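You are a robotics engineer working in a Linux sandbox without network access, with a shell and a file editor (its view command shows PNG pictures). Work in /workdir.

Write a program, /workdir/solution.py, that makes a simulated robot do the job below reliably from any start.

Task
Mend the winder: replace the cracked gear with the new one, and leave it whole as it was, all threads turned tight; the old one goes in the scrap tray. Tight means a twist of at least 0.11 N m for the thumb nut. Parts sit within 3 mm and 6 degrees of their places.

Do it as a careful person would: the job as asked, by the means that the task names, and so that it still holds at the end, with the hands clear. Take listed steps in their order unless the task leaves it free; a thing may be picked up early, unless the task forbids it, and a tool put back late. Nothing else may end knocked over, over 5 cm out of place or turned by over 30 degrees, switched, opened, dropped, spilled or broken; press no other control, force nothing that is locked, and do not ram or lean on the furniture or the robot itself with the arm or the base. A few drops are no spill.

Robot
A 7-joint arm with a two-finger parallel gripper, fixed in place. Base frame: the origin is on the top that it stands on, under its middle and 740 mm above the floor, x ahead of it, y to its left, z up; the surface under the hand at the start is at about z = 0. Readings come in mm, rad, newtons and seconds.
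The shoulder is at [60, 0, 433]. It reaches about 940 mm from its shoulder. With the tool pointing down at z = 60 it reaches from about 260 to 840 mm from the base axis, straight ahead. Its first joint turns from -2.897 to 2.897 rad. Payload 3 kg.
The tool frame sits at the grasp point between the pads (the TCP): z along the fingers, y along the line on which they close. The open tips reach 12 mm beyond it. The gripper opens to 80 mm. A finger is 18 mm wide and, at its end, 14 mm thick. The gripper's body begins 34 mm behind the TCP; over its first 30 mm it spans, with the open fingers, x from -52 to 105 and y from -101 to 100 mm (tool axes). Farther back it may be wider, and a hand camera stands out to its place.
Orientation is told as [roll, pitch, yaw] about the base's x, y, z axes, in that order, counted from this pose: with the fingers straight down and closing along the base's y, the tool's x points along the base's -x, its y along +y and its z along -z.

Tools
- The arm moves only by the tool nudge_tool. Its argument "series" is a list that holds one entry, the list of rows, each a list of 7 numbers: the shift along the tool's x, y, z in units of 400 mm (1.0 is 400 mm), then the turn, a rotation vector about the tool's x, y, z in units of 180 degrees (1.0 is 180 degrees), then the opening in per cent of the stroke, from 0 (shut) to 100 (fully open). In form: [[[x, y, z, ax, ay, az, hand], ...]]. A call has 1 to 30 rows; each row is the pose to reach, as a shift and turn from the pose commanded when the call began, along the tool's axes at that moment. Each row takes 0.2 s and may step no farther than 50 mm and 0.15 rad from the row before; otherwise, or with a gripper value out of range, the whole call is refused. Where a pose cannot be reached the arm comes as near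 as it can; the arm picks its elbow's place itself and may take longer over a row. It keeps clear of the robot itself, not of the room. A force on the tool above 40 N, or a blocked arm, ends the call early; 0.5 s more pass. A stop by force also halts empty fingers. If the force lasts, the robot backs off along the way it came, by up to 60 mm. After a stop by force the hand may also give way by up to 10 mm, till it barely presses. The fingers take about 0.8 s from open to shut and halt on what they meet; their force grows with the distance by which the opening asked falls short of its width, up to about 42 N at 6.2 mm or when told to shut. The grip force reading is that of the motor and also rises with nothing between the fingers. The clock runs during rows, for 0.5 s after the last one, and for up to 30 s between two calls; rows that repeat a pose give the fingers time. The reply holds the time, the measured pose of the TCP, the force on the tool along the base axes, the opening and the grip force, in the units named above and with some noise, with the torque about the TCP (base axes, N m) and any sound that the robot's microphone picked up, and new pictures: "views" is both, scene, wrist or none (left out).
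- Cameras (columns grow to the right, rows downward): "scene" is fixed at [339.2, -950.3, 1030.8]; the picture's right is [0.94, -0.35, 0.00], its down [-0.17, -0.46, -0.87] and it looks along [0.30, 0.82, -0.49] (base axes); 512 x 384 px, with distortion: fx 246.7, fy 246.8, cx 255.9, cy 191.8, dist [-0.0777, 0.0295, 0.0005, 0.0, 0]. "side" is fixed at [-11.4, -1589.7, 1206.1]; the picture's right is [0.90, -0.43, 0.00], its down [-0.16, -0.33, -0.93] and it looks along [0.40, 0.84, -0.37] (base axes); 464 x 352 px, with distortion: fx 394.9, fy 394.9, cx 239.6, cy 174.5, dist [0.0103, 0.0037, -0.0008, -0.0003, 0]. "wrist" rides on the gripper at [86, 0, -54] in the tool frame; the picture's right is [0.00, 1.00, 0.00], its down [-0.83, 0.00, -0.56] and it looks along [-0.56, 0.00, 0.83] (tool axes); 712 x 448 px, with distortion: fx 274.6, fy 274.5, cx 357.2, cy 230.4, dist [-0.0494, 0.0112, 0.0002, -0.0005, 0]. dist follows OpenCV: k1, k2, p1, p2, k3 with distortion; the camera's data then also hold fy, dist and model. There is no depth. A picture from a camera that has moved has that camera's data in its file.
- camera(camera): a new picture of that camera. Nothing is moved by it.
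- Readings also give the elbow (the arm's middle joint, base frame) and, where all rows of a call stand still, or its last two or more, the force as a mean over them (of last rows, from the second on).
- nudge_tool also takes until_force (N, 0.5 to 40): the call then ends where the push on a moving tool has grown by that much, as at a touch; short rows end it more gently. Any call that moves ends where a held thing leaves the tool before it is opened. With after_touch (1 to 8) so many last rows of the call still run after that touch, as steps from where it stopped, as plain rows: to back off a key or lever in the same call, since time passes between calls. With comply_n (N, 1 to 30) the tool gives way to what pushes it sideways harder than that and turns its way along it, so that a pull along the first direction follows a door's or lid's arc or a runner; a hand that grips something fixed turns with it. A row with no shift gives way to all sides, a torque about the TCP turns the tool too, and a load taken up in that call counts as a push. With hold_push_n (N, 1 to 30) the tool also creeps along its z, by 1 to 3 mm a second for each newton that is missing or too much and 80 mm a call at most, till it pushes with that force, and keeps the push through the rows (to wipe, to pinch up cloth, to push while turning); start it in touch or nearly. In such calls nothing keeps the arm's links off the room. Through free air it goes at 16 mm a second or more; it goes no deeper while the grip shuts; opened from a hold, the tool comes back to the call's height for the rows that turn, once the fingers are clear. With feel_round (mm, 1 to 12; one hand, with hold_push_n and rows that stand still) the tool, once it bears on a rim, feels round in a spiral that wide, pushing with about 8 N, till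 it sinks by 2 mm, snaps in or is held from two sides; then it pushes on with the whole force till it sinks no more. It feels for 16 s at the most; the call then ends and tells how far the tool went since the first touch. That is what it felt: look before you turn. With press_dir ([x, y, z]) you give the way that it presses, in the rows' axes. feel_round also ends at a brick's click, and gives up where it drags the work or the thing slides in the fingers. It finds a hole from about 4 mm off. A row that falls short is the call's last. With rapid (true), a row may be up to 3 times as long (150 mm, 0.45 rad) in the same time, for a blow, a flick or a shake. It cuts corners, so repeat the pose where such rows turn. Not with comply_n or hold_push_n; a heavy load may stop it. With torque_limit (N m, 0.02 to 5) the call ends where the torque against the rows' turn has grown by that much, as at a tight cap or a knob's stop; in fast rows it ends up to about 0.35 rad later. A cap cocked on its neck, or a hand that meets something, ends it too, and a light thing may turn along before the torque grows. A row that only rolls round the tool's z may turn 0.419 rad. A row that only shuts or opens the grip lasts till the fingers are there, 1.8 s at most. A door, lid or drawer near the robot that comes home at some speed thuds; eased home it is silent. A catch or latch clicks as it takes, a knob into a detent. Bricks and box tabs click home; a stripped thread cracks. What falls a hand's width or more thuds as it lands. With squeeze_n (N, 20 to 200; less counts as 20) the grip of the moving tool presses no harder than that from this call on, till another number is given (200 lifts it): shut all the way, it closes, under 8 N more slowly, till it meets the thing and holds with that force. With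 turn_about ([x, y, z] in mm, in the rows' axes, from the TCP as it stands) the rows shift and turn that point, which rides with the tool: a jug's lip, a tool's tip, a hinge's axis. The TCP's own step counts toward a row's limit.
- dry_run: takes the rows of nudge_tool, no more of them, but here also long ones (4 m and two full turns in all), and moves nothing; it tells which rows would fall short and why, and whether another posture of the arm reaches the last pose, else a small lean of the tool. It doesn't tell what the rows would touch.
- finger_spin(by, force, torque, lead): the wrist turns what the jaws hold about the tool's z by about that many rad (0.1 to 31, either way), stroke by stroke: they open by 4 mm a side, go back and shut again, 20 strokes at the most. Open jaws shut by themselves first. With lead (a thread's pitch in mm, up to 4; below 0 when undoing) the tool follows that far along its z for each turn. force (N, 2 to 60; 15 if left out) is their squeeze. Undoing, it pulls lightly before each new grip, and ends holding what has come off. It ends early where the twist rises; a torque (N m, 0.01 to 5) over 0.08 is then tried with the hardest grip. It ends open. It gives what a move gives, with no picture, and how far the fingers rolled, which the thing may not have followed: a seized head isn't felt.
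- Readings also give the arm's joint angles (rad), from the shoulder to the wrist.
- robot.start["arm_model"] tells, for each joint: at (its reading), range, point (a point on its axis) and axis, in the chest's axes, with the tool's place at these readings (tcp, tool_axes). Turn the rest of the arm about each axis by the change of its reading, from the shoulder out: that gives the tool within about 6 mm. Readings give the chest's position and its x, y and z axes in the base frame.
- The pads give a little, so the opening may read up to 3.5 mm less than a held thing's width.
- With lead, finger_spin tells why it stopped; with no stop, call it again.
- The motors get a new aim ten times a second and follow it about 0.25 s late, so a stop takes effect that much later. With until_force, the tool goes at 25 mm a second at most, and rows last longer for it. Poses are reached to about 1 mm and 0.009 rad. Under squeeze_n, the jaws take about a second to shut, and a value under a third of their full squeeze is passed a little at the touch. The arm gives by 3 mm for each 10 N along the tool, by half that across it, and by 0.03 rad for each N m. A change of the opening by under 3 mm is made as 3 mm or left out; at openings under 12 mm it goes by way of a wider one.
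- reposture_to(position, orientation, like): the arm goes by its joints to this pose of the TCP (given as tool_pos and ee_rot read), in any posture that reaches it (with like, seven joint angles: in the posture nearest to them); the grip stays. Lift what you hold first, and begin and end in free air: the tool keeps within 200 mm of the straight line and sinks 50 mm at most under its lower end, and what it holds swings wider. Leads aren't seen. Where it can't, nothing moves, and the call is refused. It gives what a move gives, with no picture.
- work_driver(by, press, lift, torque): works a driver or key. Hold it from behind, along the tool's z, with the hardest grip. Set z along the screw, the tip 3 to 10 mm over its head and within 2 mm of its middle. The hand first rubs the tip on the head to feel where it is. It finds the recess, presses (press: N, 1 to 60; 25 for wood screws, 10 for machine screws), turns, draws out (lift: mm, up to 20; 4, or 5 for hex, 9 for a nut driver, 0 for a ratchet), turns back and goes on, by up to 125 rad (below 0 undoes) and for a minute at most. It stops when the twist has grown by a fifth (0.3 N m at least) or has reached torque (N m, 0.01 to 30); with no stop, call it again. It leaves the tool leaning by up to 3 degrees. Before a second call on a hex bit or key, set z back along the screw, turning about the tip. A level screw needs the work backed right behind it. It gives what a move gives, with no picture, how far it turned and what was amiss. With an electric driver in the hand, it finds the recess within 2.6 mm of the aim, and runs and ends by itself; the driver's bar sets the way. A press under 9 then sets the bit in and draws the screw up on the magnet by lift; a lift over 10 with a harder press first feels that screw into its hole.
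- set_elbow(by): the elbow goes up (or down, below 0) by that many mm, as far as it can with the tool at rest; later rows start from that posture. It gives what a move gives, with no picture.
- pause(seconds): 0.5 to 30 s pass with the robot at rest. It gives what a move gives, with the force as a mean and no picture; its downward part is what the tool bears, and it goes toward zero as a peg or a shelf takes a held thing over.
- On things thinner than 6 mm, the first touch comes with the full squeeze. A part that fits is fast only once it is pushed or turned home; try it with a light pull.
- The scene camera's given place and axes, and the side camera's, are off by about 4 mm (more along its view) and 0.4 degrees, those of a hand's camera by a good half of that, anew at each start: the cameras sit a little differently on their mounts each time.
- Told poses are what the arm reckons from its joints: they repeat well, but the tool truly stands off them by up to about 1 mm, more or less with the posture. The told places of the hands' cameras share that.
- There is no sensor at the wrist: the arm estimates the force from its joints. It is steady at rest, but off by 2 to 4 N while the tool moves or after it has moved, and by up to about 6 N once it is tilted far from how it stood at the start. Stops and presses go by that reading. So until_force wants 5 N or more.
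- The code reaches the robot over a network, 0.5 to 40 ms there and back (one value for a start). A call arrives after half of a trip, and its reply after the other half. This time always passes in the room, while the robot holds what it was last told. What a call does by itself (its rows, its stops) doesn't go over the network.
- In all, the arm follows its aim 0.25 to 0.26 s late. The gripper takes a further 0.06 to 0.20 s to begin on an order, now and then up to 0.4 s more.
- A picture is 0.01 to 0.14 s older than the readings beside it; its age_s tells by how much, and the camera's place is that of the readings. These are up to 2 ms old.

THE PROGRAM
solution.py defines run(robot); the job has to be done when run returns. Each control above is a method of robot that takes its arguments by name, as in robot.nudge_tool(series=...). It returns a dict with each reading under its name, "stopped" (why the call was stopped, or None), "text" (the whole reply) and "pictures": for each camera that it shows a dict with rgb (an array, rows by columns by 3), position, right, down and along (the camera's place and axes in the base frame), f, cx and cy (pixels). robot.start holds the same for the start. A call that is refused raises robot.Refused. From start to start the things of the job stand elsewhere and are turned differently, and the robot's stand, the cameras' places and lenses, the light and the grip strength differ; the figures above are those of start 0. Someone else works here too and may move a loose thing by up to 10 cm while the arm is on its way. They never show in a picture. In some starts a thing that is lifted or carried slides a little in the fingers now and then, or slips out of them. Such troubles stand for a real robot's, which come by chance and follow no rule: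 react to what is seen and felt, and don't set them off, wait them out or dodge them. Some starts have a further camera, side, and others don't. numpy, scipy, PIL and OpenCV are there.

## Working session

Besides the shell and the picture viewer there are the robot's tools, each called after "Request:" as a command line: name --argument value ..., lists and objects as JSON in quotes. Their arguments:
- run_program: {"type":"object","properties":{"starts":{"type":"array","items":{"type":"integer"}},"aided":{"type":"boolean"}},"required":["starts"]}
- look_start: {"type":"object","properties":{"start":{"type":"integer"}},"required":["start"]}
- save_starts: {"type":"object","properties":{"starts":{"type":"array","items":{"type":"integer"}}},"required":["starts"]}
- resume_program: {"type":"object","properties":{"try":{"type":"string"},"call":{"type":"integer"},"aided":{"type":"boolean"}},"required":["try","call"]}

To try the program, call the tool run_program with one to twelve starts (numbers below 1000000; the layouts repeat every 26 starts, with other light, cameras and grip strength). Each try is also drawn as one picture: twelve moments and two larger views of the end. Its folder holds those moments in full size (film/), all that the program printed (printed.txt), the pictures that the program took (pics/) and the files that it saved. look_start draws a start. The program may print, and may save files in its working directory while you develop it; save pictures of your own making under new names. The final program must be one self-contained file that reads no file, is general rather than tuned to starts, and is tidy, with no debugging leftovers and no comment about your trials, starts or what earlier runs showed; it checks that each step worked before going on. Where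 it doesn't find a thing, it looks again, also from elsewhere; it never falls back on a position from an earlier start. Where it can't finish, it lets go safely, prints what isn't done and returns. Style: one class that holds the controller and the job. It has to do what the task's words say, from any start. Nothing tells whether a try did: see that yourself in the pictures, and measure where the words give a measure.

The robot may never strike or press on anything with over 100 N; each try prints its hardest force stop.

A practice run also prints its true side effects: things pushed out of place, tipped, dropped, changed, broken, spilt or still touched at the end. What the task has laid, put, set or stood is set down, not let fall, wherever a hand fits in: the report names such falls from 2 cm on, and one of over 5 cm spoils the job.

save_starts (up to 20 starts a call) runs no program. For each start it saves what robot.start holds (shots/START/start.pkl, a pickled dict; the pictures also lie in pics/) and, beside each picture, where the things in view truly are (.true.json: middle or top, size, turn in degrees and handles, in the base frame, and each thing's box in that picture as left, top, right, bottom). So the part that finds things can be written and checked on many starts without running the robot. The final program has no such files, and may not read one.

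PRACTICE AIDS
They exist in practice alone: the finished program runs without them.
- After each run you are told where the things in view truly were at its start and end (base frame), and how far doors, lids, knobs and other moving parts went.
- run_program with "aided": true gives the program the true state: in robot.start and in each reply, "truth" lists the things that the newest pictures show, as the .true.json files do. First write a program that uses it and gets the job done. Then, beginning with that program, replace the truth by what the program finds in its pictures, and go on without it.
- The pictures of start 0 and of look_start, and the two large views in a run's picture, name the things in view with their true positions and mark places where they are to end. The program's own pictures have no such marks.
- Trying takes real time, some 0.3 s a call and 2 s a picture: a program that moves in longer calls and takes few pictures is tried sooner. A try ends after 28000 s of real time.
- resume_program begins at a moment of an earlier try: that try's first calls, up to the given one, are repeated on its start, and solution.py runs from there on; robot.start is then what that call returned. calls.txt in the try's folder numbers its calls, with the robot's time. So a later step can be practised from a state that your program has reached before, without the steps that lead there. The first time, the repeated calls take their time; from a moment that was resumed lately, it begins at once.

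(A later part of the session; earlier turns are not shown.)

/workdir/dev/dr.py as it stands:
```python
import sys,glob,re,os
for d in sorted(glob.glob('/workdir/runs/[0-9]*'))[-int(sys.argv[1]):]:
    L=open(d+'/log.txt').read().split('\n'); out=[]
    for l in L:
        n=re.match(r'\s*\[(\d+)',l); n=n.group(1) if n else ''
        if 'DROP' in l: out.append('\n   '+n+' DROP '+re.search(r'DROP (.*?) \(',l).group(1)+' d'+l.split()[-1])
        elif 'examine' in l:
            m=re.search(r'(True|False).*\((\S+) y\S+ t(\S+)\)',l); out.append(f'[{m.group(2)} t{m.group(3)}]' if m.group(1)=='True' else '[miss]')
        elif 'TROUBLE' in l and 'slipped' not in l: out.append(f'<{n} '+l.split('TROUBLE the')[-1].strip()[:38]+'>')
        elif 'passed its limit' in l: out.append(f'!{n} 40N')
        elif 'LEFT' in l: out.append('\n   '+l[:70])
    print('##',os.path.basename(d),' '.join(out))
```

Request:
run_program --starts '[423,439,470,471,472,473,474,475,476,477,478,480]'

```text
start 423: the program ran to its end; ended at 682 s after 386 calls; force stops 0; side effects: none; picture: runs/068_start423/film.png
truly, at the start (base frame, mm): new gear middle [828.0, -373.0, 22.0], turned 154.0 degrees; bobbin middle [534.0, -260.0, 77.0], turned 0.0 degrees; crank middle [637.0, -260.0, 78.0], turned 0.0 degrees; thumb nut middle [615.0, -260.0, 76.0], turned 0.0 degrees; cracked gear middle [615.0, -260.0, 43.0], turned 0.0 degrees; scrap tray top [140.0, -340.0, 4.0], turned 0.0 degrees; leaflet middle [424.0, -38.0, 133.0], turned -5.0 degrees
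truly, at the end (base frame, mm): new gear middle [615.0, -260.0, 43.0], turned 179.0 degrees; bobbin middle [534.0, -259.0, 77.0], turned -2.0 degrees; crank middle [637.0, -260.0, 78.0], turned -1.0 degrees; thumb nut middle [615.0, -260.0, 76.0], turned 12.0 degrees; cracked gear middle [139.0, -339.0, 26.0], turned -46.0 degrees; scrap tray top [140.0, -340.0, 4.0], turned 0.0 degrees; leaflet middle [424.0, -38.0, 133.0], turned -5.0 degrees
The nut holds a twist of 0.28 N m.
LEFT []

start 439: the program ran to its end; ended at 690 s after 409 calls; force stops 0; side effects: none; picture: runs/068_start439/film.png
truly, at the start (base frame, mm): new gear middle [811.0, -380.0, 22.0], turned 64.0 degrees; bobbin middle [534.0, -260.0, 77.0], turned 0.0 degrees; crank middle [637.0, -260.0, 78.0], turned 0.0 degrees; thumb nut middle [615.0, -260.0, 76.0], turned 0.0 degrees; cracked gear middle [615.0, -260.0, 43.0], turned 0.0 degrees; scrap tray top [140.0, -340.0, 4.0], turned 0.0 degrees; leaflet middle [379.0, 72.0, 133.0], turned 0.0 degrees
truly, at the end (base frame, mm): new gear middle [615.0, -260.0, 43.0], turned 90.0 degrees; bobbin middle [534.0, -260.0, 77.0], turned -3.0 degrees; crank middle [636.0, -259.0, 78.0], turned 0.0 degrees; thumb nut middle [615.0, -260.0, 76.0], turned 64.0 degrees; cracked gear middle [139.0, -341.0, 26.0], turned -45.0 degrees; scrap tray top [140.0, -340.0, 4.0], turned 0.0 degrees; leaflet middle [379.0, 72.0, 133.0], turned 0.0 degrees
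Trouble: the crank slipped out of the fingers.
The nut holds a twist of 0.39 N m.
LEFT []

start 470: the program ran to its end; ended at 821 s after 476 calls; force stops 1, the hardest at 42 N; side effects: yw scrap was pushed out of place; picture: runs/068_start470/film.png
truly, at the start (base frame, mm): new gear middle [865.0, -208.0, 22.0], turned -8.0 degrees; bobbin middle [534.0, -260.0, 77.0], turned 0.0 degrees; crank middle [637.0, -260.0, 78.0], turned 0.0 degrees; thumb nut middle [615.0, -260.0, 76.0], turned 0.0 degrees; cracked gear middle [615.0, -260.0, 43.0], turned 0.0 degrees; scrap tray top [140.0, -340.0, 4.0], turned 0.0 degrees; leaflet middle [396.0, 43.0, 133.0], turned -1.0 degrees
truly, at the end (base frame, mm): 
Trouble: the nut slipped out of the fingers.
Trouble: the crank slipped out of the fingers.
Trouble: the arm did not get there.
Trouble: the arm did not get there.
Trouble: the arm did not get there.
Trouble: the cracked gear slipped out of the fingers.
Trouble: the tray was not found.
Trouble: the cracked gear slipped out of the fingers.
Trouble: the cracked gear slipped out of the fingers.
Trouble: the tray was not in its place.
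LEFT ['scrap the old gear', 'fit the new gear', 'fit the bobbin', 'fit the crank', 'screw the nut on']

start 471: the program ran to its end; ended at 624 s after 375 calls; force stops 0; side effects: none; picture: runs/068_start471/film.png
truly, at the start (base frame, mm): new gear middle [686.0, 351.0, 22.0], turned -174.0 degrees; bobbin middle [420.0, 194.0, 77.0], turned 45.0 degrees; crank middle [493.0, 266.0, 78.0], turned 45.0 degrees; thumb nut middle [477.0, 251.0, 76.0], turned 45.0 degrees; cracked gear middle [477.0, 251.0, 43.0], turned 45.0 degrees; scrap tray top [198.0, -141.0, 4.0], turned 45.0 degrees; leaflet middle [291.0, 399.0, 133.0], turned 41.0 degrees; weaving cone middle [438.0, 707.0, 75.0], turned 45.0 degrees
truly, at the end (base frame, mm): new gear middle [477.0, 251.0, 43.0], turned -45.0 degrees; bobbin middle [420.0, 193.0, 77.0], turned 173.0 degrees; crank middle [494.0, 268.0, 77.0], turned 45.0 degrees; thumb nut middle [477.0, 251.0, 81.0], turned -23.0 degrees; cracked gear middle [215.0, -143.0, 26.0], turned -23.0 degrees; scrap tray top [198.0, -141.0, 4.0], turned 45.0 degrees; leaflet middle [291.0, 399.0, 133.0], turned 41.0 degrees
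Trouble: the new gear slipped out of the fingers.
Trouble: the bobbin lies differently.
LEFT []

start 472: the program ran to its end; ended at 619 s after 376 calls; force stops 0; side effects: none; picture: runs/068_start472/film.png
truly, at the start (base frame, mm): new gear middle [654.0, 581.0, 22.0], turned 20.0 degrees; bobbin middle [491.0, 264.0, 77.0], turned 45.0 degrees; crank middle [563.0, 337.0, 78.0], turned 45.0 degrees; thumb nut middle [548.0, 322.0, 76.0], turned 45.0 degrees; cracked gear middle [548.0, 322.0, 43.0], turned 45.0 degrees; scrap tray top [269.0, -71.0, 4.0], turned 45.0 degrees; leaflet middle [264.0, 455.0, 133.0], turned 7.0 degrees
truly, at the end (base frame, mm): new gear middle [548.0, 322.0, 43.0], turned 136.0 degrees; bobbin middle [491.0, 264.0, 77.0], turned 45.0 degrees; crank middle [565.0, 339.0, 77.0], turned 46.0 degrees; thumb nut middle [548.0, 322.0, 81.0], turned -68.0 degrees; cracked gear middle [268.0, -70.0, 26.0], turned 0.0 degrees; scrap tray top [269.0, -71.0, 4.0], turned 45.0 degrees; leaflet middle [264.0, 455.0, 133.0], turned 7.0 degrees
Trouble: the nut slipped out of the fingers.
Trouble: the bobbin slipped out of the fingers.
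Trouble: the cracked gear slipped out of the fingers.
LEFT []

start 473: the program ran to its end; ended at 1058 s after 639 calls; force stops 0; side effects: none; picture: runs/068_start473/film.png
truly, at the start (base frame, mm): new gear middle [856.0, -275.0, 22.0], turned 139.0 degrees; bobbin middle [534.0, -160.0, 77.0], turned 0.0 degrees; crank middle [637.0, -160.0, 78.0], turned 0.0 degrees; thumb nut middle [615.0, -160.0, 76.0], turned 0.0 degrees; cracked gear middle [615.0, -160.0, 43.0], turned 0.0 degrees; scrap tray top [140.0, -240.0, 4.0], turned 0.0 degrees; leaflet middle [420.0, 44.0, 133.0], turned 0.0 degrees
truly, at the end (base frame, mm): new gear middle [615.0, -160.0, 43.0], turned 91.0 degrees; bobbin middle [534.0, -160.0, 77.0], turned -1.0 degrees; crank middle [638.0, -159.0, 77.0], turned 1.0 degrees; thumb nut middle [615.0, -160.0, 81.0], turned -23.0 degrees; cracked gear middle [141.0, -241.0, 26.0], turned -44.0 degrees; scrap tray top [140.0, -240.0, 4.0], turned 0.0 degrees; leaflet middle [420.0, 44.0, 133.0], turned 0.0 degrees
Trouble: the crank slipped out of the fingers.
Trouble: the place for the crank is out of reach.
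Trouble: the bobbin slipped out of the fingers.
Trouble: the cracked gear slipped out of the fingers.
Trouble: the new gear slipped out of the fingers.
Trouble: the crank slipped out of the fingers.
Trouble: the crank slipped out of the fingers.
LEFT []

start 474: the program ran to its end; ended at 863 s after 535 calls; force stops 0; side effects: yw bobbin on the floor; picture: runs/068_start474/film.png
truly, at the start (base frame, mm): new gear middle [809.0, -286.0, 22.0], turned -114.0 degrees; bobbin middle [484.0, -210.0, 77.0], turned 0.0 degrees; crank middle [587.0, -210.0, 78.0], turned 0.0 degrees; thumb nut middle [565.0, -210.0, 76.0], turned 0.0 degrees; cracked gear middle [565.0, -210.0, 43.0], turned 0.0 degrees; scrap tray top [90.0, -290.0, 4.0], turned 0.0 degrees; leaflet middle [423.0, 42.0, 133.0], turned -2.0 degrees
truly, at the end (base frame, mm): new gear middle [809.0, -286.0, 22.0], turned -114.0 degrees; bobbin middle [420.0, -1549.0, -708.0], turned -159.0 degrees; crank middle [573.0, -363.0, 23.0], turned -22.0 degrees; cracked gear middle [565.0, -210.0, 43.0], turned -1.0 degrees; scrap tray top [90.0, -290.0, 4.0], turned 0.0 degrees
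Trouble: the bobbin slipped out of the fingers.
Trouble: the bobbin was not found.
Trouble: the bobbin was not found.
Trouble: the bobbin was not found.
Trouble: the bobbin was not found.
Trouble: the bobbin was not found.
Trouble: the bobbin was not found.
Trouble: the bobbin was not found.
LEFT ['take the bobbin off', 'scrap the old gear', 'fit the new gear', 'fit the bobbin', 'fit the crank', 'screw the nut on']

start 475: the program ran to its end; ended at 779 s after 484 calls; force stops 0; side effects: yw bobbin on the floor; picture: runs/068_start475/film.png
truly, at the start (base frame, mm): new gear middle [828.0, -373.0, 22.0], turned 154.0 degrees; bobbin middle [534.0, -260.0, 77.0], turned 0.0 degrees; crank middle [637.0, -260.0, 78.0], turned 0.0 degrees; thumb nut middle [615.0, -260.0, 76.0], turned 0.0 degrees; cracked gear middle [615.0, -260.0, 43.0], turned 0.0 degrees; scrap tray top [140.0, -340.0, 4.0], turned 0.0 degrees; scrap tray middle [140.0, -340.0, 11.0], turned 0.0 degrees; leaflet middle [424.0, -38.0, 133.0], turned -5.0 degrees
truly, at the end (base frame, mm): new gear middle [828.0, -373.0, 22.0], turned 154.0 degrees; bobbin middle [305.0, -737.0, -708.0], turned 11.0 degrees; crank middle [467.0, -340.0, 13.0], turned 16.0 degrees; thumb nut middle [528.0, -435.0, 9.0], turned -17.0 degrees; cracked gear middle [615.0, -260.0, 43.0], turned -1.0 degrees; scrap tray top [140.0, -340.0, 4.0], turned 0.0 degrees
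Trouble: the nut slipped out of the fingers.
Trouble: the crank slipped out of the fingers.
Trouble: the arm did not get there.
Trouble: the bobbin slipped out of the fingers.
Trouble: the bobbin was not found.
Trouble: the bobbin was not found.
Trouble: the bobbin was not found.
Trouble: the bobbin was not found.
Trouble: the bobbin was not found.
LEFT ['take the crank off', 'take the bobbin off', 'scrap the old gear', 'fit the new gear', 'fit the bobbin', 'fit the crank', 'screw the nut on']

start 476: the program ran to its end; ended at 527 s after 346 calls; force stops 0; side effects: none; picture: runs/068_start476/film.png
truly, at the start (base frame, mm): new gear middle [170.0, -174.0, 22.0], turned 160.0 degrees; bobbin middle [358.0, 160.0, 77.0], turned -135.0 degrees; crank middle [285.0, 87.0, 78.0], turned -135.0 degrees; thumb nut middle [300.0, 103.0, 76.0], turned -135.0 degrees; cracked gear middle [300.0, 103.0, 43.0], turned -135.0 degrees; scrap tray top [580.0, 495.0, 4.0], turned -135.0 degrees
truly, at the end (base frame, mm): new gear middle [170.0, -174.0, 22.0], turned 160.0 degrees; bobbin middle [358.0, 160.0, 77.0], turned -143.0 degrees; crank middle [283.0, 84.0, 76.0], turned -131.0 degrees; thumb nut middle [361.0, -18.0, 9.0], turned -119.0 degrees; cracked gear middle [300.0, 103.0, 43.0], turned -131.0 degrees; scrap tray top [580.0, 495.0, 4.0], turned -135.0 degrees; weaving cone middle [340.0, -353.0, 75.0], turned -135.0 degrees; leaflet middle [651.0, 109.0, 133.0], turned -135.0 degrees; weaving cone middle [241.0, -396.0, 75.0], turned -135.0 degrees
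Trouble: the nut slipped out of the fingers.
Trouble: the arm did not get there.
Trouble: the arm did not get through.
Trouble: the nut is out of reach.
Trouble: the nut is out of reach.
Trouble: the nut is out of reach.
Trouble: the nut is out of reach.
Trouble: the nut is out of reach.
LEFT ['take the nut off', 'take the crank off', 'take the bobbin off', 'scrap the old gear', 'fit the new gear', 'fit the bobbin', 'fit the crank', 'screw the nut on']

start 477: the program ran to its end; ended at 775 s after 473 calls; force stops 0; side effects: none; picture: runs/068_start477/film.png
truly, at the start (base frame, mm): new gear middle [745.0, 391.0, 22.0], turned 45.0 degrees; bobbin middle [420.0, 123.0, 77.0], turned 45.0 degrees; crank middle [493.0, 196.0, 78.0], turned 45.0 degrees; thumb nut middle [477.0, 180.0, 76.0], turned 45.0 degrees; cracked gear middle [477.0, 180.0, 43.0], turned 45.0 degrees; scrap tray top [198.0, -212.0, 4.0], turned 45.0 degrees; leaflet middle [258.0, 334.0, 133.0], turned 60.0 degrees
truly, at the end (base frame, mm): new gear middle [612.0, 317.0, 22.0], turned 45.0 degrees; bobbin middle [452.0, -27.0, 56.0], turned 49.0 degrees; crank middle [595.0, 66.0, 23.0], turned -2.0 degrees; thumb nut middle [634.0, 151.0, 9.0], turned 45.0 degrees; cracked gear middle [198.0, -210.0, 26.0], turned -45.0 degrees; scrap tray top [198.0, -212.0, 4.0], turned 45.0 degrees; leaflet middle [258.0, 334.0, 133.0], turned 60.0 degrees; weaving cone middle [438.0, 636.0, 75.0], turned 45.0 degrees; weaving cone middle [537.0, 679.0, 75.0], turned 45.0 degrees
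Trouble: the nut slipped out of the fingers.
Trouble: the arm did not get there.
Trouble: the crank slipped out of the fingers.
Trouble: the bobbin slipped out of the fingers.
Trouble: the arm did not get through.
Trouble: the arm did not get there.
Trouble: the arm did not get there.
Trouble: the arm did not get there.
Trouble: the arm did not get there.
Trouble: the arm did not get there.
Trouble: the arm did not get there.
Trouble: the arm did not get there.
LEFT ['fit the new gear', 'fit the bobbin', 'fit the crank', 'screw the nut on']

start 478: the program ran to its end; ended at 970 s after 607 calls; force stops 0; side effects: none; picture: runs/068_start478/film.png
truly, at the start (base frame, mm): new gear middle [776.0, -344.0, 22.0], turned -44.0 degrees; bobbin middle [434.0, -260.0, 77.0], turned 0.0 degrees; crank middle [537.0, -260.0, 78.0], turned 0.0 degrees; thumb nut middle [515.0, -260.0, 76.0], turned 0.0 degrees; cracked gear middle [515.0, -260.0, 43.0], turned 0.0 degrees; scrap tray top [40.0, -340.0, 4.0], turned 0.0 degrees; leaflet middle [501.0, -9.0, 133.0], turned 1.0 degrees; weaving cone middle [810.0, 90.0, 75.0], turned 0.0 degrees
truly, at the end (base frame, mm): new gear middle [515.0, -260.0, 43.0], turned -90.0 degrees; bobbin middle [434.0, -260.0, 77.0], turned -1.0 degrees; crank middle [538.0, -259.0, 77.0], turned 0.0 degrees; thumb nut middle [515.0, -260.0, 81.0], turned -22.0 degrees; cracked gear middle [39.0, -340.0, 26.0], turned -67.0 degrees; scrap tray top [40.0, -340.0, 4.0], turned 0.0 degrees; leaflet middle [501.0, -9.0, 133.0], turned 1.0 degrees
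Trouble: the crank slipped out of the fingers.
Trouble: the crank was not found.
Trouble: the crank was not found.
Trouble: the bobbin slipped out of the fingers.
Trouble: the cracked gear slipped out of the fingers.
Trouble: the crank slipped out of the fingers.
LEFT []

start 480: the program ran to its end; ended at 718 s after 441 calls; force stops 0; side effects: none; picture: runs/068_start480/film.png
truly, at the start (base frame, mm): new gear middle [836.0, -276.0, 22.0], turned -80.0 degrees; bobbin middle [534.0, -160.0, 77.0], turned 0.0 degrees; crank middle [637.0, -160.0, 78.0], turned 0.0 degrees; thumb nut middle [615.0, -160.0, 76.0], turned 0.0 degrees; cracked gear middle [615.0, -160.0, 43.0], turned 0.0 degrees; scrap tray top [140.0, -240.0, 4.0], turned 0.0 degrees; leaflet middle [368.0, 86.0, 133.0], turned 2.0 degrees
truly, at the end (base frame, mm): new gear middle [615.0, -160.0, 43.0], turned -91.0 degrees; bobbin middle [534.0, -160.0, 77.0], turned -122.0 degrees; crank middle [639.0, -159.0, 77.0], turned -1.0 degrees; thumb nut middle [615.0, -160.0, 81.0], turned -23.0 degrees; cracked gear middle [139.0, -238.0, 26.0], turned -45.0 degrees; scrap tray top [140.0, -240.0, 4.0], turned 0.0 degrees; leaflet middle [368.0, 86.0, 133.0], turned 2.0 degrees
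Trouble: the crank slipped out of the fingers.
Trouble: the new gear slipped out of the fingers.
Trouble: the bobbin slipped out of the fingers.
LEFT []
```

```bash
cd /workdir && python dev/dr.py 12 | cut -c1-400; echo; awk -F'[][ ]' '1' runs/068_start477/log.txt | tail -n 60 | cut -c1-210
```

```text
## 068_start423 
   [386 t682] LEFT []
## 068_start439 [520.1,-365.2,0.0 t0.0] 
   [409 t690] LEFT []
## 068_start470 
   118 DROP nut d152 [515.7,-348.5,0.0 t0.0] 
   176 DROP crank d0 [622.2,-262.6,70.6 t41.8] 
   221 DROP bobbin d1 
   247 DROP cracked gear d0 !249 40N <254 arm did not get there> <259 arm did not get there> <264 arm did not get there> [141.9,-342.3,19.8 t13.4] [miss] [miss] [miss] [miss] <394 tray was not found> [677.8,-27.4,0.0 t0.0] [677.3,-30.6,0.0 t0.0] [71.7,-340.2,0.0 t0.0] <464 tray was not in its place> 
   [476 t821] LEFT ['scrap the old gear', 'fit the new gear', 'fit the bo
## 068_start471 
   146 DROP crank d0 
   219 DROP new gear d35 [529.6,207.3,14.5 t12.7] [590.6,126.8,13.5 t37.1] <289 bobbin lies differently> 
   [375 t624] LEFT []
## 068_start472 
   113 DROP nut d124 [573.1,199.0,0.0 t0.0] 
   190 DROP bobbin d1 [491.0,264.8,21.1 t0.2] [548.8,321.9,22.0 t0.4] 
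   [376 t619] LEFT []
## 068_start473 
   131 DROP crank d62 [miss] [597.8,-294.9,17.0 t89.5] [473.9,-279.4,19.7 t91.9] [470.8,-293.4,0.0 t0.0] 
   247 DROP bobbin d0 [533.3,-158.8,21.1 t0.2] 
   293 DROP cracked gear d1 [614.5,-158.8,21.8 t0.8] 
   364 DROP new gear d147 [759.5,-124.3,12.7 t10.8] 
   464 DROP crank d162 [580.5,-283.4,17.6 t92.8] [420.5,-280.2,18.4 t91.7] [443.8,-323.9,17.0 t92.0] [369.9,-267.8,18.4 t90.9] [410.2,-272.9,0.0 t0.0] 
   [639 t1058] LEFT []
## 068_start474 
   163 DROP bobbin d89 [miss] [miss] [miss] [miss] [miss] [miss] [miss] [miss] [miss] [miss] [miss] [miss] [miss] [miss] [miss] 
   [535 t863] LEFT ['take the bobbin off', 'scrap the old gear', 'fit the
## 068_start475 
   118 DROP nut d150 [540.0,-387.4,0.0 t0.0] 
   157 DROP crank d162 [456.7,-339.8,21.3 t118.6] 
   212 DROP bobbin d39 [miss] [miss] [miss] [miss] [miss] [miss] [miss] [miss] [miss] [miss] [miss] 
   [484 t779] LEFT ['take the crank off', 'take the bobbin off', 'scrap t
## 068_start476 
   141 DROP nut d134 [353.0,-17.1,7.7 t50.5] [354.5,-12.9,7.7 t53.1] [369.0,-18.6,7.8 t58.0] 
   [346 t527] LEFT ['take the nut off', 'take the crank off', 'take the b
## 068_start477 [534.2,59.5,18.1 t177.0] [517.8,17.5,13.1 t92.8] [630.1,138.1,12.9 t89.3] [634.0,150.5,0.0 t0.0] 
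   276 DROP crank d109 [544.8,89.4,0.0 t0.0] 
   325 DROP bobbin d4 [miss] [405.7,-93.0,14.2 t35.3] 
   422 DROP new gear d253 <423 arm did not get through> <428 arm did not get there> <433 arm did not get there> <438 arm did not get there> <443 arm did not get there> <448 arm did not get there> <453 arm did not get there> <458 arm did not get there> 
   [473 t775] LEFT ['fit the new gear', 'fit the bobbin', 'fit the crank'
## 068_start478 
   139 DROP crank d0 [miss] [miss] [miss] [miss] [miss] [miss] [514.7,-260.3,60.7 t16.5] 
   329 DROP bobbin d1 [433.7,-259.8,21.5 t0.2] 
   376 DROP cracked gear d84 [434.6,-324.7,16.1 t13.7] 
   505 DROP crank d66 [523.5,-354.6,0.0 t0.0] [435.6,-401.5,0.0 t0.0] 
   [607 t970] LEFT []
## 068_start480 
   133 DROP crank d155 [551.7,-285.4,16.7 t23.7] 
   241 DROP new gear d51 [601.0,-249.3,12.0 t10.3] 
   309 DROP bobbin d116 [439.2,-282.0,57.7 t113.5] [351.3,-260.3,13.7 t36.6] 
   [441 t718] LEFT []

[377 t650]   measure cracked gear v377 0.85 (477.2,179.6,21.1 y47.5 t0.1) moved [ 0.07 -0.18 -0.03] 
[384 t666]   travel [249.6   -1.    62.45  -0.06   0.3    0.22] q [-0.6   0.49 -0.17  2.83  0.58  0.16 -0.57]
[385 t666]   measure cracked gear v385 0.83 (195.6,-211.0,35.1 y-45.4 t0.1) moved [-0.33 -0.99  0.17] 
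[385 t666]   measure tray v385 0.81 (196.2,-210.6,-0.9 y45.3 t0.3) moved [ 0.46 -0.6   0.36] 
   [388] nudge_tool {'until_force': 6} STOP tool_pos: [196.5, -209.5, 31.8] | force: [-0.2, -0.7, 1.4] | stopped in row 7: the force on the tool changed by as much as was asked; the commanded pose now lies on t
[388 t671]   let go cracked gear (196.6,-210.6,4.2 y-45.0 t0.2) [-0.2, -0.7, 1.4] [-0.05, 0.01, 0.15] [-0.698, 0.616, -0.077, 2.766, 0.607, 0.087, -0.604]
[391 t675]   measure cracked gear v391 0.86 (197.2,-210.7,3.8 y-44.9 t0.0) moved [ 1.   -0.17  1.02] 
[391 t675] === step 5 done
   cpu 2.5 mount [-2.25  0.69 -2.1 ]
[394 t682]   travel [680.     0.52 200.     0.     0.15   0.  ] q [ 0.51  0.77  0.01  1.51 -0.01  1.02  0.  ]
[396 t683]   measure new gear v396 0.80 (745.1,390.9,0.1 y0.5 t0.1) moved [ 2.3  -0.14  0.45] 
[400 t690]   travel [748.49   0.5   70.75   0.    -0.2    0.02] q [ 0.48  1.09  0.01  1.38 -0.02  0.47 -0.02]
[401 t690]   measure new gear v401 0.81 (744.9,390.6,0.9 y0.4 t0.1) moved [-0.26 -0.37  0.72] 
   [403] nudge_tool {'until_force': 6} STOP tool_pos: [718.3, 356.2, 26.3] | force: [-0.6, -1.0, 2.1] | stopped in row 16: the force on the tool changed by as much as was asked; the commanded pose now lies on t
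[407 t703]   travel [680.     0.5  200.    -0.     0.15   0.  ] q [ 0.47  0.77  0.03  1.51 -0.02  1.02  0.01]
[409 t704]   measure new gear v409 0.79 (719.3,355.4,0.7 y-0.3 t0.0) moved [ 0.76 -0.23 -0.17] 
[410 t704]   grasp new gear [749.03   0.49  26.69  -0.    -0.     0.28] hold (-0.0,0.0,26.0 y45.0 t0.0)
[413 t710]   travel [749.01   0.49  89.74  -0.    -0.     0.28] q [ 0.45  1.13  0.07  1.19 -0.09  0.82 -0.24]
[414 t710]   measure new gear v414 0.85 (719.4,355.3,0.3 y-0.5 t0.1) moved [ 0.04 -0.14 -0.42] 
[416 t715]   measure new gear v416 0.76 (719.3,355.3,0.6 y-0.5 t0.1) moved [-0.09  0.04  0.34] 
[418 t717]   measure new gear v418 0.78 (719.5,355.1,0.6 y-0.5 t0.0) moved [ 0.22 -0.18 -0.01] 
[422 t721] DROP new gear (683.8,324.9,22.9 y-45.6 t0.1) row 3 d 253
[423 t722]   travel [454.16   0.41 108.69   0.     0.     0.38] q [ 0.41  1.03  0.07  1.52 -0.1   0.6  -0.24]
[423 t722] TROUBLE the arm did not get through
[425 t727]   travel [450.     0.48 150.    -0.     0.     0.  ] q [ 0.44  0.33  0.03  2.54 -0.02  0.27  0.01]
   [428] nudge_tool {'until_force': 12} STOP tool_pos: [477.2, 179.9, 123.3] | force: [0.7, -0.7, 1.2] | stopped in row 2: the force on the tool changed by as much as was asked; the commanded pose now lies on t
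[428 t729]   travel [454.16   0.41 108.69   0.     0.     0.38] q [ 0.32  0.42  0.06  2.51 -0.13  0.22 -0.29]
[428 t729] TROUBLE the arm did not get there
[430 t731]   travel [450.     0.41 150.    -0.     0.     0.  ] q [ 0.39  0.33  0.01  2.54 -0.01  0.28  0.01]
   [433] nudge_tool {'until_force': 12} STOP tool_pos: [478.0, 180.7, 122.5] | force: [0.2, 0.3, 1.1] | stopped in row 1: the force on the tool changed by as much as was asked; the commanded pose now lies on th
[433 t733]   travel [454.16   0.41 108.69   0.     0.     0.38] q [ 0.32  0.43  0.06  2.5  -0.13  0.21 -0.29]
[433 t733] TROUBLE the arm did not get there
[435 t735]   travel [450.     0.41 150.    -0.     0.     0.  ] q [ 0.39  0.33  0.02  2.54 -0.01  0.27  0.01]
   [438] nudge_tool {'until_force': 12} STOP tool_pos: [477.1, 180.6, 122.2] | force: [-0.2, -1.0, 2.2] | stopped in row 1: the force on the tool changed by as much as was asked; the commanded pose now lies on 
[438 t737]   travel [454.16   0.41 108.69   0.     0.     0.38] q [ 0.32  0.42  0.06  2.51 -0.13  0.21 -0.28]
[438 t737] TROUBLE the arm did not get there
[440 t739]   travel [450.     0.41 150.    -0.     0.     0.  ] q [ 0.39  0.33  0.02  2.54 -0.02  0.28  0.01]
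   [443] nudge_tool {'until_force': 12} STOP tool_pos: [477.1, 180.1, 120.8] | force: [0.1, -0.2, -0.3] | stopped in row 1: the force on the tool changed by as much as was asked; the commanded pose now lies on 
[443 t741]   travel [454.16   0.41 108.69   0.     0.     0.38] q [ 0.32  0.43  0.06  2.5  -0.14  0.22 -0.27]
[443 t741] TROUBLE the arm did not get there
[445 t743]   travel [450.     0.41 150.    -0.     0.     0.  ] q [ 0.37  0.33  0.03  2.55 -0.02  0.26  0.  ]
   [448] nudge_tool {'until_force': 12} STOP tool_pos: [476.7, 179.3, 114.2] | force: [-0.1, 0.1, 1.9] | stopped in row 1: the force on the tool changed by as much as was asked; the commanded pose now lies on t
[448 t746]   travel [454.16   0.41 108.69   0.     0.     0.38] q [ 0.32  0.45  0.06  2.49 -0.14  0.22 -0.28]
[448 t746] TROUBLE the arm did not get there
[450 t748]   travel [450.     0.41 150.    -0.     0.     0.  ] q [ 0.37  0.33  0.03  2.54 -0.02  0.26  0.01]
   [453] nudge_tool {'until_force': 12} STOP tool_pos: [476.7, 178.3, 114.1] | force: [-0.3, 0.0, 2.0] | stopped in row 1: the force on the tool changed by as much as was asked; the commanded pose now lies on t
[453 t750]   travel [454.16   0.41 108.69   0.     0.     0.38] q [ 0.3   0.45  0.07  2.5  -0.15  0.2  -0.28]
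[453 t750] TROUBLE the arm did not get there
[455 t752]   travel [450.    0.4 150.   -0.    0.    0. ] q [ 0.37  0.33  0.02  2.54 -0.04  0.27  0.03]
   [458] nudge_tool {'until_force': 12} STOP tool_pos: [476.4, 179.0, 113.8] | force: [-1.2, -0.8, 2.0] | stopped in row 1: the force on the tool changed by as much as was asked; the commanded pose now lies on 
[458 t755]   travel [454.16   0.41 108.69   0.     0.     0.38] q [ 0.3   0.45  0.07  2.5  -0.15  0.2  -0.27]
[458 t755] TROUBLE the arm did not get there
[461 t759]   travel [636.16   0.52  57.69   0.     0.     0.27] q [ 0.43  0.89  0.08  1.77 -0.13  0.48 -0.18]
[462 t760]   measure new gear v462 0.89 (616.7,320.2,9.3 y-44.9 t8.0) moved [  4.05   4.2  -23.34] 
[465 t762]   travel [623.86   0.52  79.74   0.04  -0.14   0.27] q [ 0.39  0.8   0.11  1.94 -0.13  0.26 -0.2 ]
[466 t763]   measure new gear v466 0.78 (612.0,316.2,31.4 y-45.3 t0.3) moved [0.12 0.27 0.41] 
   [468] nudge_tool {'until_force': 6} STOP tool_pos: [602.6, 307.2, 48.0] | force: [0.0, -1.1, 0.9] | stopped in row 11: the force on the tool changed by as much as was asked; the commanded pose now lies on th
[468 t768]   let go new gear (612.0,316.3,0.7 y-44.8 t0.3) [0.0, -1.1, 0.9] [-0.06, -0.08, 0.09] [0.401, 0.881, 0.094, 1.906, -0.136, 0.215, -0.199]
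[471 t772]   measure new gear v471 0.87 (611.9,316.3,0.3 y-45.2 t0.1) moved [-0.14  0.32  0.34] 
[473 t775] LEFT ['fit the new gear', 'fit the bobbin', 'fit the crank', 'screw the nut on']
```

View /workdir/runs/068_start477/film.png

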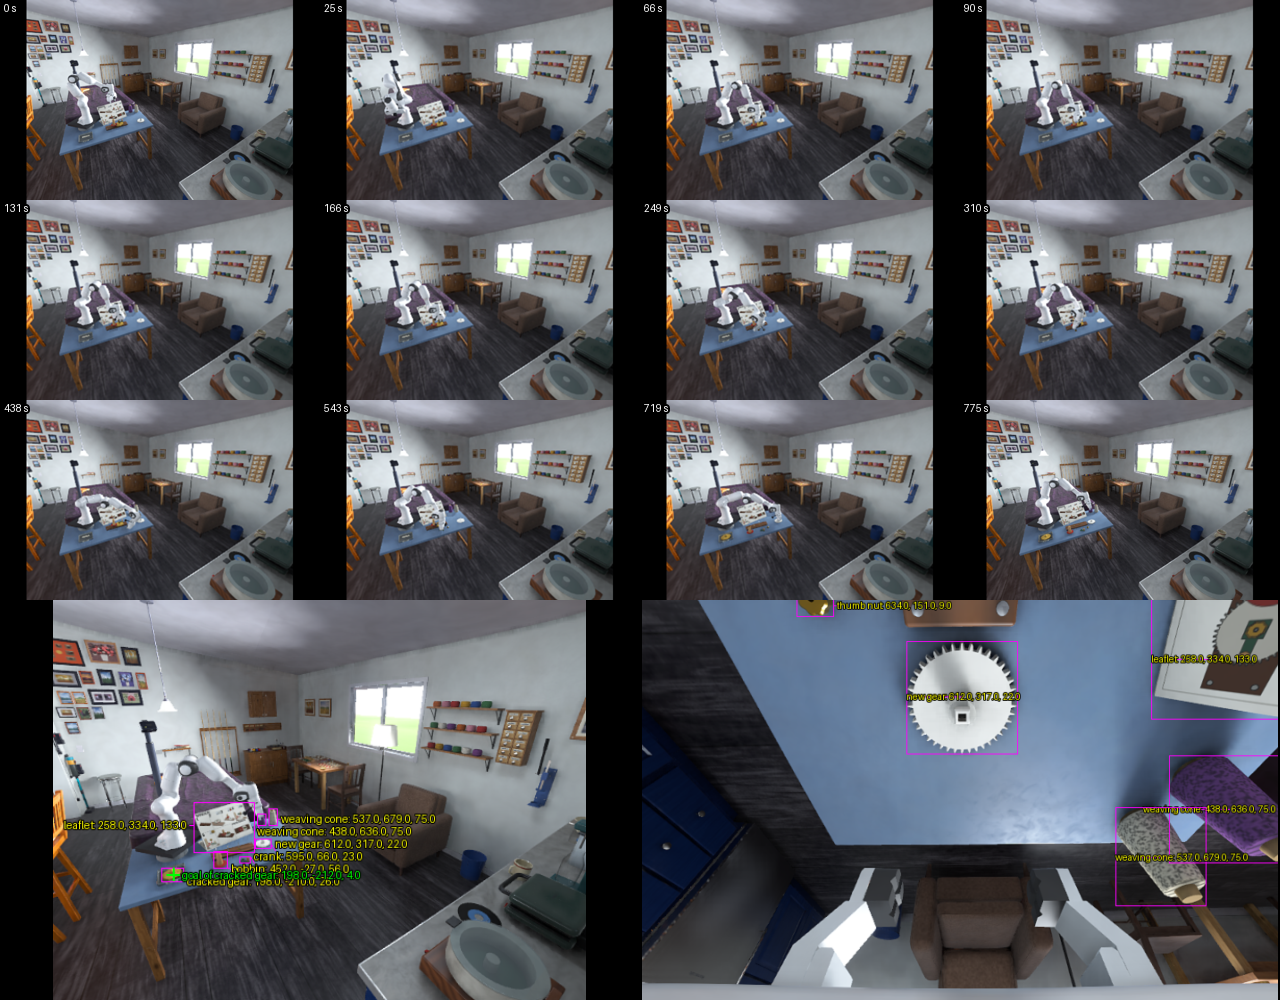

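```bash
cd /workdir && awk '/DROP cracked/{f=1} f' runs/068_start470/log.txt | grep -v "seek" | awk '!/travel/ || NR<22' | cut -c1-190 | head -70
```

```text
[247 t406] DROP cracked gear (615.7,-262.2,38.5 y1.3 t0.3) row 6 d 0
   [249] nudge_tool {'until_force': 15} STOP tool_pos: [615.7, -261.3, 69.4] | force: [2.0, 2.5, 4.4] | stopped in row 2: the force on the tool passed its limit at 42 N (the readings are fro
   [254] nudge_tool {'until_force': 12} STOP tool_pos: [140.2, -343.1, 76.6] | force: [0.4, -1.2, 6.8] | stopped in row 1: the force on the tool changed by as much as was asked; the commande
[254 t420]   travel [349.89  -1.34  61.93   0.     0.     0.27] q [-1.37  0.49  0.08  2.75  0.28 -0.1  -0.5 ]
[254 t420] TROUBLE the arm did not get there
[256 t423]   travel [450.    -1.34 150.    -0.     0.     0.  ] q [-1.03  0.35 -0.25  2.54  0.27  0.28 -0.19]
   [259] nudge_tool {'until_force': 12} STOP tool_pos: [139.6, -343.2, 76.3] | force: [1.3, -0.9, 4.9] | stopped in row 1: the force on the tool changed by as much as was asked; the commande
[259 t426]   travel [349.89  -1.34  61.93   0.     0.     0.27] q [-1.4   0.49  0.11  2.75  0.33 -0.11 -0.55]
[259 t426] TROUBLE the arm did not get there
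[261 t429]   travel [450.    -1.34 150.    -0.     0.     0.  ] q [-1.03  0.35 -0.26  2.54  0.31  0.28 -0.22]
   [264] nudge_tool {'until_force': 12} STOP tool_pos: [139.4, -343.1, 76.1] | force: [0.7, -1.2, 5.0] | stopped in row 1: the force on the tool changed by as much as was asked; the commande
[264 t432]   travel [349.89  -1.34  61.93   0.     0.     0.27] q [-1.37  0.49  0.1   2.75  0.36 -0.11 -0.56]
[264 t432] TROUBLE the arm did not get there
[266 t435]   travel [450.    -1.34 150.    -0.     0.     0.  ] q [-1.01  0.35 -0.27  2.54  0.33  0.28 -0.24]
   [269] nudge_tool {'until_force': 12} STOP tool_pos: [138.6, -341.1, 76.5] | force: [-0.6, 6.7, 19.0] | stopped in row 1: the force on the tool changed by as much as was asked; the command
[269 t439]   travel [349.89  -1.34  61.93   0.     0.     0.27] q [-1.37  0.49  0.11  2.75  0.4  -0.12 -0.6 ]
[269 t439] TROUBLE the cracked gear slipped out of the fingers
[273 t445]   travel [450.    -1.34 150.    -0.     0.     0.  ] q [-1.    0.35 -0.28  2.53  0.34  0.28 -0.25]
[276 t448]   travel [385.12  -1.62 224.    -0.     0.46   0.  ] q [-1.04  0.18 -0.58  2.44  0.11  1.02 -0.09]
[279 t452]   travel [385.12  -1.07 224.    -0.     0.46   0.  ] q [-0.74  0.16 -0.32  2.44  0.06  1.01 -0.04]
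[282 t455]   travel [371.16  -1.35 224.    -0.     0.48   0.  ] q [-0.87  0.14 -0.46  2.48  0.07  1.02 -0.05]
[283 t456]   examine cracked gear v283 True best 0.92 [ 138.08 -342.37   50.44] 130 (141.9,-342.3,19.8 y-143.7 t13.4)  cpu 10.2
[284 t456]   grasp cracked gear [349.79  -1.35  45.95   0.2    0.07   0.16] hold (-0.0,0.0,26.9 y75.0 t8.6)
[288 t474]   measure cracked gear v288 0.87 (142.5,-343.2,18.8 y-143.7 t13.4) moved [ 0.55 -0.93 -1.02] 
[290 t479]   measure cracked gear v290 0.81 (142.3,-343.0,18.8 y-143.6 t13.7) moved [-0.2   0.14  0.05] 
[292 t481]   measure cracked gear v292 0.80 (142.5,-342.9,18.9 y-143.6 t13.6) moved [0.18 0.04 0.05] 
[298 t489]   measure cracked gear v298 0.83 (339.6,-324.0,32.0 y-112.5 t0.3) moved [-0.47 -0.39  0.18] 
   [300] nudge_tool {'until_force': 6} STOP tool_pos: [340.6, -323.9, 27.6] | force: [0.1, 0.2, 1.0] | stopped in row 9: the force on the tool changed by as much as was asked; the commanded 
[300 t494]   let go cracked gear (340.1,-324.4,0.3 y-112.5 t0.2) [0.1, 0.2, 1.0] [-0.22, 0.12, 0.01] [-0.616, 0.709, -0.15, 2.374, 0.379, 0.223, -0.454]
[303 t497]   measure cracked gear v303 0.85 (340.5,-324.0,0.1 y-112.5 t0.1) moved [0.47 0.01 0.06] 
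[304 t497]   grasp cracked gear [428.54  -0.86  26.06  -0.     0.     0.2 ] hold (0.0,-0.0,26.0 y75.0 t0.0)
[308 t502]   measure cracked gear v308 0.84 (340.8,-324.2,-0.0 y-112.4 t0.0) moved [ 0.32 -0.25 -0.07] 
[310 t507]   measure cracked gear v310 0.80 (340.6,-323.9,0.3 y-112.4 t0.1) moved [-0.2   0.29  0.35] 
[312 t509]   measure cracked gear v312 0.81 (339.8,-325.1,0.4 y-112.3 t0.1) moved [-0.93 -1.16  0.1 ] 
[317 t516]   measure cracked gear v317 0.80 (138.2,-341.4,36.0 y-135.0 t0.5) moved [-0.    0.12 -0.05] 
[317 t516]   measure tray v317 0.31 (136.0,-346.8,-0.9 y-5.0 t0.2) moved [-2.68 -5.02 -0.81] 
[327 t532]   examine tray v327 False best 0.34 [ 138.64 -341.82   -0.13] 130 (138.6,-341.8,-0.1 y-0.2 t0.1)  cpu 1.1
[336 t546]   examine tray v336 False best 0.37 [ 138.64 -341.82   -0.13] 260 (138.6,-341.8,-0.1 y-0.2 t0.1)  cpu 1.0
[352 t576]   examine tray v352 False best 0.38 [ 349.35 -600.57   -0.13] 80 (138.6,-341.8,-0.1 y-0.2 t0.1)  cpu 1.1
[371 t615]   examine tray v371 False best 0.73 [  71.51 -338.86   -0.87] 80 (138.6,-341.8,-0.1 y-0.2 t0.1)  cpu 1.1
[394 t666] TROUBLE the tray was not found
   [396] nudge_tool {} STOP tool_pos: [678.0, -32.5, 350.0] | force: [-0.9, -0.2, 0.2] | heard: thud | stopped in row 4: the held thing left the tool; the commanded pose is now the measured 
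[396 t668] TROUBLE the cracked gear slipped out of the fingers
[410 t688]   examine cracked gear v410 True best 0.92 [673.62 -33.1  325.26] 130 (677.8,-27.4,0.0 y-82.8 t0.0)  cpu 9.2
[411 t688]   grasp cracked gear [618.42  -0.04  29.3    0.05   0.55  -0.09] hold (0.0,0.0,29.3 y75.0 t31.5)
[415 t713]   measure cracked gear v415 0.92 (676.7,-27.1,0.6 y-82.8 t0.3) moved [-1.09  0.26  0.55] 
[417 t718]   measure cracked gear v417 0.87 (677.0,-26.9,0.7 y-82.7 t0.1) moved [0.27 0.2  0.15] 
[419 t720]   measure cracked gear v419 0.88 (677.0,-27.8,0.7 y-82.5 t0.1) moved [-0.03 -0.92  0.03] 
   [422] nudge_tool {} STOP tool_pos: [676.8, -26.6, 105.4] | force: [-0.9, -1.4, 1.2] | stopped in row 4: the held thing left the tool; the commanded pose is now the measured one
[422 t723] TROUBLE the cracked gear slipped out of the fingers
[436 t741]   examine cracked gear v436 True best 0.87 [676.76 -27.53  75.84] 130 (677.3,-30.6,0.0 y27.5 t0.0)  cpu 9.9
[437 t741]   grasp cracked gear [618.03  -0.05  29.3   -0.     0.55   0.01] hold (0.0,0.0,29.3 y-30.0 t31.5)
[441 t760]   measure cracked gear v441 0.91 (676.3,-30.5,0.7 y27.5 t0.4) moved [-0.93  0.13  0.67] 
[443 t765]   measure cracked gear v443 0.81 (676.3,-30.4,0.9 y27.5 t0.3) moved [-0.01  0.13  0.18] 
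[445 t767]   measure cracked gear v445 0.80 (676.3,-31.6,0.8 y27.7 t0.3) moved [ 0.   -1.26 -0.06] 
[454 t785]   measure cracked gear v454 0.82 (139.8,-342.4,35.7 y-44.5 t0.3) moved [ 0.58 -0.83  0.02] 
[454 t785]   measure tray v454 0.20 (135.7,-346.8,1.2 y-7.3 t0.3) moved [-2.92 -4.97  1.32] 
[464 t801]   examine tray v464 True best 0.78 [ 138.64 -341.82   -0.13] 130 (71.7,-340.2,0.0 y-5.0 t0.0)  cpu 1.4
[464 t801] TROUBLE the tray was not in its place
[469 t809]   measure cracked gear v469 0.84 (338.7,-322.9,31.5 y-0.8 t0.4) moved [-1.74  0.82 -0.36] 
   [471] nudge_tool {'until_force': 6} STOP tool_pos: [341.6, -324.1, 29.4] | force: [-0.5, -0.2, -0.6] | stopped in row 10: the force on the tool changed by as much as was asked; the comman
[471 t814]   let go cracked gear (340.0,-324.2,0.5 y0.1 t0.2) [-0.5, -0.2, -0.6] [-0.11, 0.22, 0.01] [-0.546, 0.796, -0.23, 2.11, 0.049, 0.792, -0.29]
[474 t817]   measure cracked gear v474 0.88 (339.6,-324.1,0.6 y0.5 t0.1) moved [-0.41 -0.12  0.64] 
[476 t821] LEFT ['scrap the old gear', 'fit the new gear', 'fit the bobbin', 'fit the crank', 'screw the nut on']
```

```bash
cd /workdir && awk '/DROP nut/{f=1} f' runs/068_start476/log.txt | grep -v "seek\|travel" | cut -c1-180 | head -70; tail -22 runs/068_start423/log.txt | cut -c1-170
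```

```text
[141 t245] DROP nut (364.1,-15.0,97.0 y-117.5 t0.5) row 12 d 134
[142 t246] TROUBLE the nut slipped out of the fingers
   [145] nudge_tool {}  tool_pos: [358.5, -25.0, 251.8] | force: [0.1, 0.5, 0.0] | out of reach, approached as far as the arm can: row 6 (row 6: joint 5, 6, 7 at its end (1 is at t
[167 t287]   examine nut v167 True best 0.77 [359.9  -24.79  83.08] 130 (353.0,-17.1,7.7 y99.1 t50.5)  cpu 14.6
[168 t287]   grasp nut [303.44  -0.06  24.03  -0.04  -0.02  -0.04] hold (2.4,5.8,18.0 y-112.5 t51.6)
[172 t314]   measure nut v172 0.39 (356.0,-16.9,7.7 y95.3 t50.5) moved [ 2.98  0.19 -0.04] 
[191 t340]   examine nut v191 True best 0.77 [353.01 -17.13   7.73] 130 (354.5,-12.9,7.7 y62.6 t53.1)  cpu 13.6
[192 t340]   grasp nut [299.61  -0.05  16.88  -0.41  -0.41   2.5 ] hold (1.5,3.7,10.0 y67.5 t85.9)
[196 t357]   measure nut v196 0.61 (356.4,-12.6,7.3 y54.0 t53.1) moved [ 1.93  0.32 -0.34] 
   [197] nudge_tool {'until_force': 8} STOP tool_pos: [357.6, -13.0, 23.0] | force: [1.4, 0.7, 2.7] | stopped in row 14: the force on the tool changed by as much as was asked; the 
[199 t362]   grasp nut [299.75  -0.05  19.88  -0.47  -0.34   2.35] hold (3.1,7.4,10.3 y67.5 t85.9)
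[203 t367]   measure nut v203 0.64 (356.2,-12.6,6.7 y53.0 t53.1) moved [-0.18 -0.08 -0.63] 
   [204] nudge_tool {'until_force': 8} STOP tool_pos: [359.0, -13.4, 22.6] | force: [2.3, 1.3, 2.9] | stopped in row 14: the force on the tool changed by as much as was asked; the 
[206 t372]   grasp nut [297.3   -0.04  16.68  -0.69  -0.54   2.34] hold (3.0,7.2,6.3 y-112.5 t103.1)
   [209] nudge_tool {'until_force': 12} STOP tool_pos: [333.3, 22.0, 99.6] | force: [-0.6, 2.0, 4.6] | stopped in row 3: the force on the tool changed by as much as was asked; the 
   [210] nudge_tool {}  tool_pos: [332.6, 22.2, 192.8] | force: [0.7, 3.0, 2.7] | out of reach, approached as far as the arm can: row 6 (row 6: the arm would meet the robot's body;
[214 t385]   grasp nut [303.3   -0.06  21.96  -0.15  -0.03  -0.82] hold (2.7,6.4,16.2 y-112.5 t60.2)
[218 t406]   measure nut v218 0.50 (357.3,-13.3,6.3 y67.4 t53.1) moved [ 1.1  -0.7  -0.42] 
[237 t434]   examine nut v237 True best 0.78 [356.21 -12.64   6.71] 130 (369.0,-18.6,7.8 y-84.4 t58.0)  cpu 14.5
[238 t434]   grasp nut [299.35  -0.06  18.32   0.03   0.04  -0.06] hold (1.3,3.2,14.2 y67.5 t60.2)
[242 t450]   measure nut v242 0.57 (367.8,-19.5,7.2 y-80.2 t58.0) moved [-1.23 -0.89 -0.69] 
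   [243] nudge_tool {'until_force': 8} STOP tool_pos: [358.2, -15.9, 22.1] | force: [1.1, 0.6, 2.0] | stopped in row 15: the force on the tool changed by as much as was asked; the 
[245 t456]   grasp nut [297.06  -0.05  21.69  -0.3   -0.07  -0.03] hold (2.4,5.8,18.0 y67.5 t51.6)
[250 t461]   measure nut v250 0.62 (368.3,-21.2,6.6 y-90.4 t58.0) moved [ 0.53 -1.74 -0.55] 
   [251] nudge_tool {'until_force': 8} STOP tool_pos: [358.5, -13.5, 22.8] | force: [0.0, 1.2, 1.9] | stopped in row 14: the force on the tool changed by as much as was asked; the 
[253 t466]   grasp nut [293.43  -0.04  21.42  -0.39  -0.46   3.  ] hold (1.3,3.2,22.7 y-112.5 t25.8)
   [256] nudge_tool {}  tool_pos: [336.2, 1.5, 102.9] | force: [1.7, 2.1, 1.5] | out of reach, approached as far as the arm can: row 1 (row 1: joint 4, 6 at its end (1 is at the sh
[263 t481]   grasp nut [296.73  -0.06  20.99   0.25  -0.27  -0.65] hold (5.8,2.4,18.0 y22.5 t51.6)
[267 t494]   measure nut v267 0.59 (368.6,-20.9,6.5 y-89.7 t58.0) moved [ 0.31  0.29 -0.12] 
   [268] nudge_tool {'until_force': 8} STOP tool_pos: [355.4, -18.7, 24.2] | force: [0.3, 1.6, 1.3] | stopped in row 14: the force on the tool changed by as much as was asked; the 
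[346 t527] LEFT ['take the nut off', 'take the crank off', 'take the bobbin off', 'scrap the old gear', 'fit the new gear', 'fit the bobbin', 'fit the crank', 'screw the nut on']
[366 t653]   measure nut v366 0.89 (615.4,-260.0,67.4 y10.6 t0.3) moved [0.03 0.13 0.07] 
   <367> t654.7 n4 [615.9, -259.2, 85.0] yaw 32.8 gap 25.8 F [-0.5, -0.2, 0.8] T 0.04 grip 28.3 
   <368> t656.5 n6 [615.5, -259.2, 84.9] yaw 23.7 gap 26.9 F [-1.3, 0.3, 0.5] T 0.32 grip 28.2 
   <369> t657.6 n2 [615.5, -259.3, 84.8] yaw 23.2 gap 37.0 F [-0.9, 0.1, 0.1] T 0.0 grip 0.1 
   <370> t658.5 n2 [615.3, -258.7, 84.8] yaw 45.2 gap 37.0 F [0.6, 0.7, 0.0] T 0.01 grip 0.1 
   <371> t659.3 n1 [615.2, -259.1, 84.9] yaw 44.9 gap 37.0 F [0.3, 0.6, -0.2] T -0.01 grip 0.2 
[371 t659]   measure nut v371 0.89 (615.4,-260.2,67.3 y10.6 t0.4) moved [ 0.07 -0.2  -0.04] 
[372 t661] === step 9 done
   cpu 2.4 mount [-0.01 -3.15  0.14]
[375 t666]   travel [368.51  -1.34 260.    -0.     0.48   0.  ] q [-0.95  0.04 -0.39  2.48  0.01  1.11 -0.01]
[377 t668]   measure cracked gear v377 0.94 (138.9,-340.3,3.5 y-45.4 t0.1) moved [-0.65  0.34 -0.09] 
[377 t668] === step 10 done
   cpu 0.5 mount [-0.01 -3.15  0.14]
[380 t673]   travel [594.95  -0.45 170.    -0.     0.    -0.35] q [-0.46  0.55  0.    2.04  0.    0.56  0.34]
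[383 t678]   travel [594.95  -0.45 170.    -0.     0.     1.25] q [-0.78  0.57  0.32  2.03 -0.31  0.58 -1.05]
[384 t679]   measure new gear v381 0.93 (616.0,-260.1,21.2 y-0.4 t0.1) moved [ 0.36 -0.01  0.22] 
[384 t679]   measure bobbin v381 0.96 (534.5,-260.0,20.9 y0.1 t0.0) moved [-0.15  0.04  0.16] 
[384 t679]   measure crank v381 0.92 (615.9,-259.7,56.5 y-0.6 t3.7) moved [ 0.72  0.14 -2.27] 
[384 t679]   measure nut v381 0.86 (615.2,-260.1,67.1 y11.4 t1.9) moved [-0.26  0.11 -0.21] 
[384 t679] === step 11 done
   cpu 1.2 mount [-0.01 -3.15  0.14]
[386 t682] LEFT []
```

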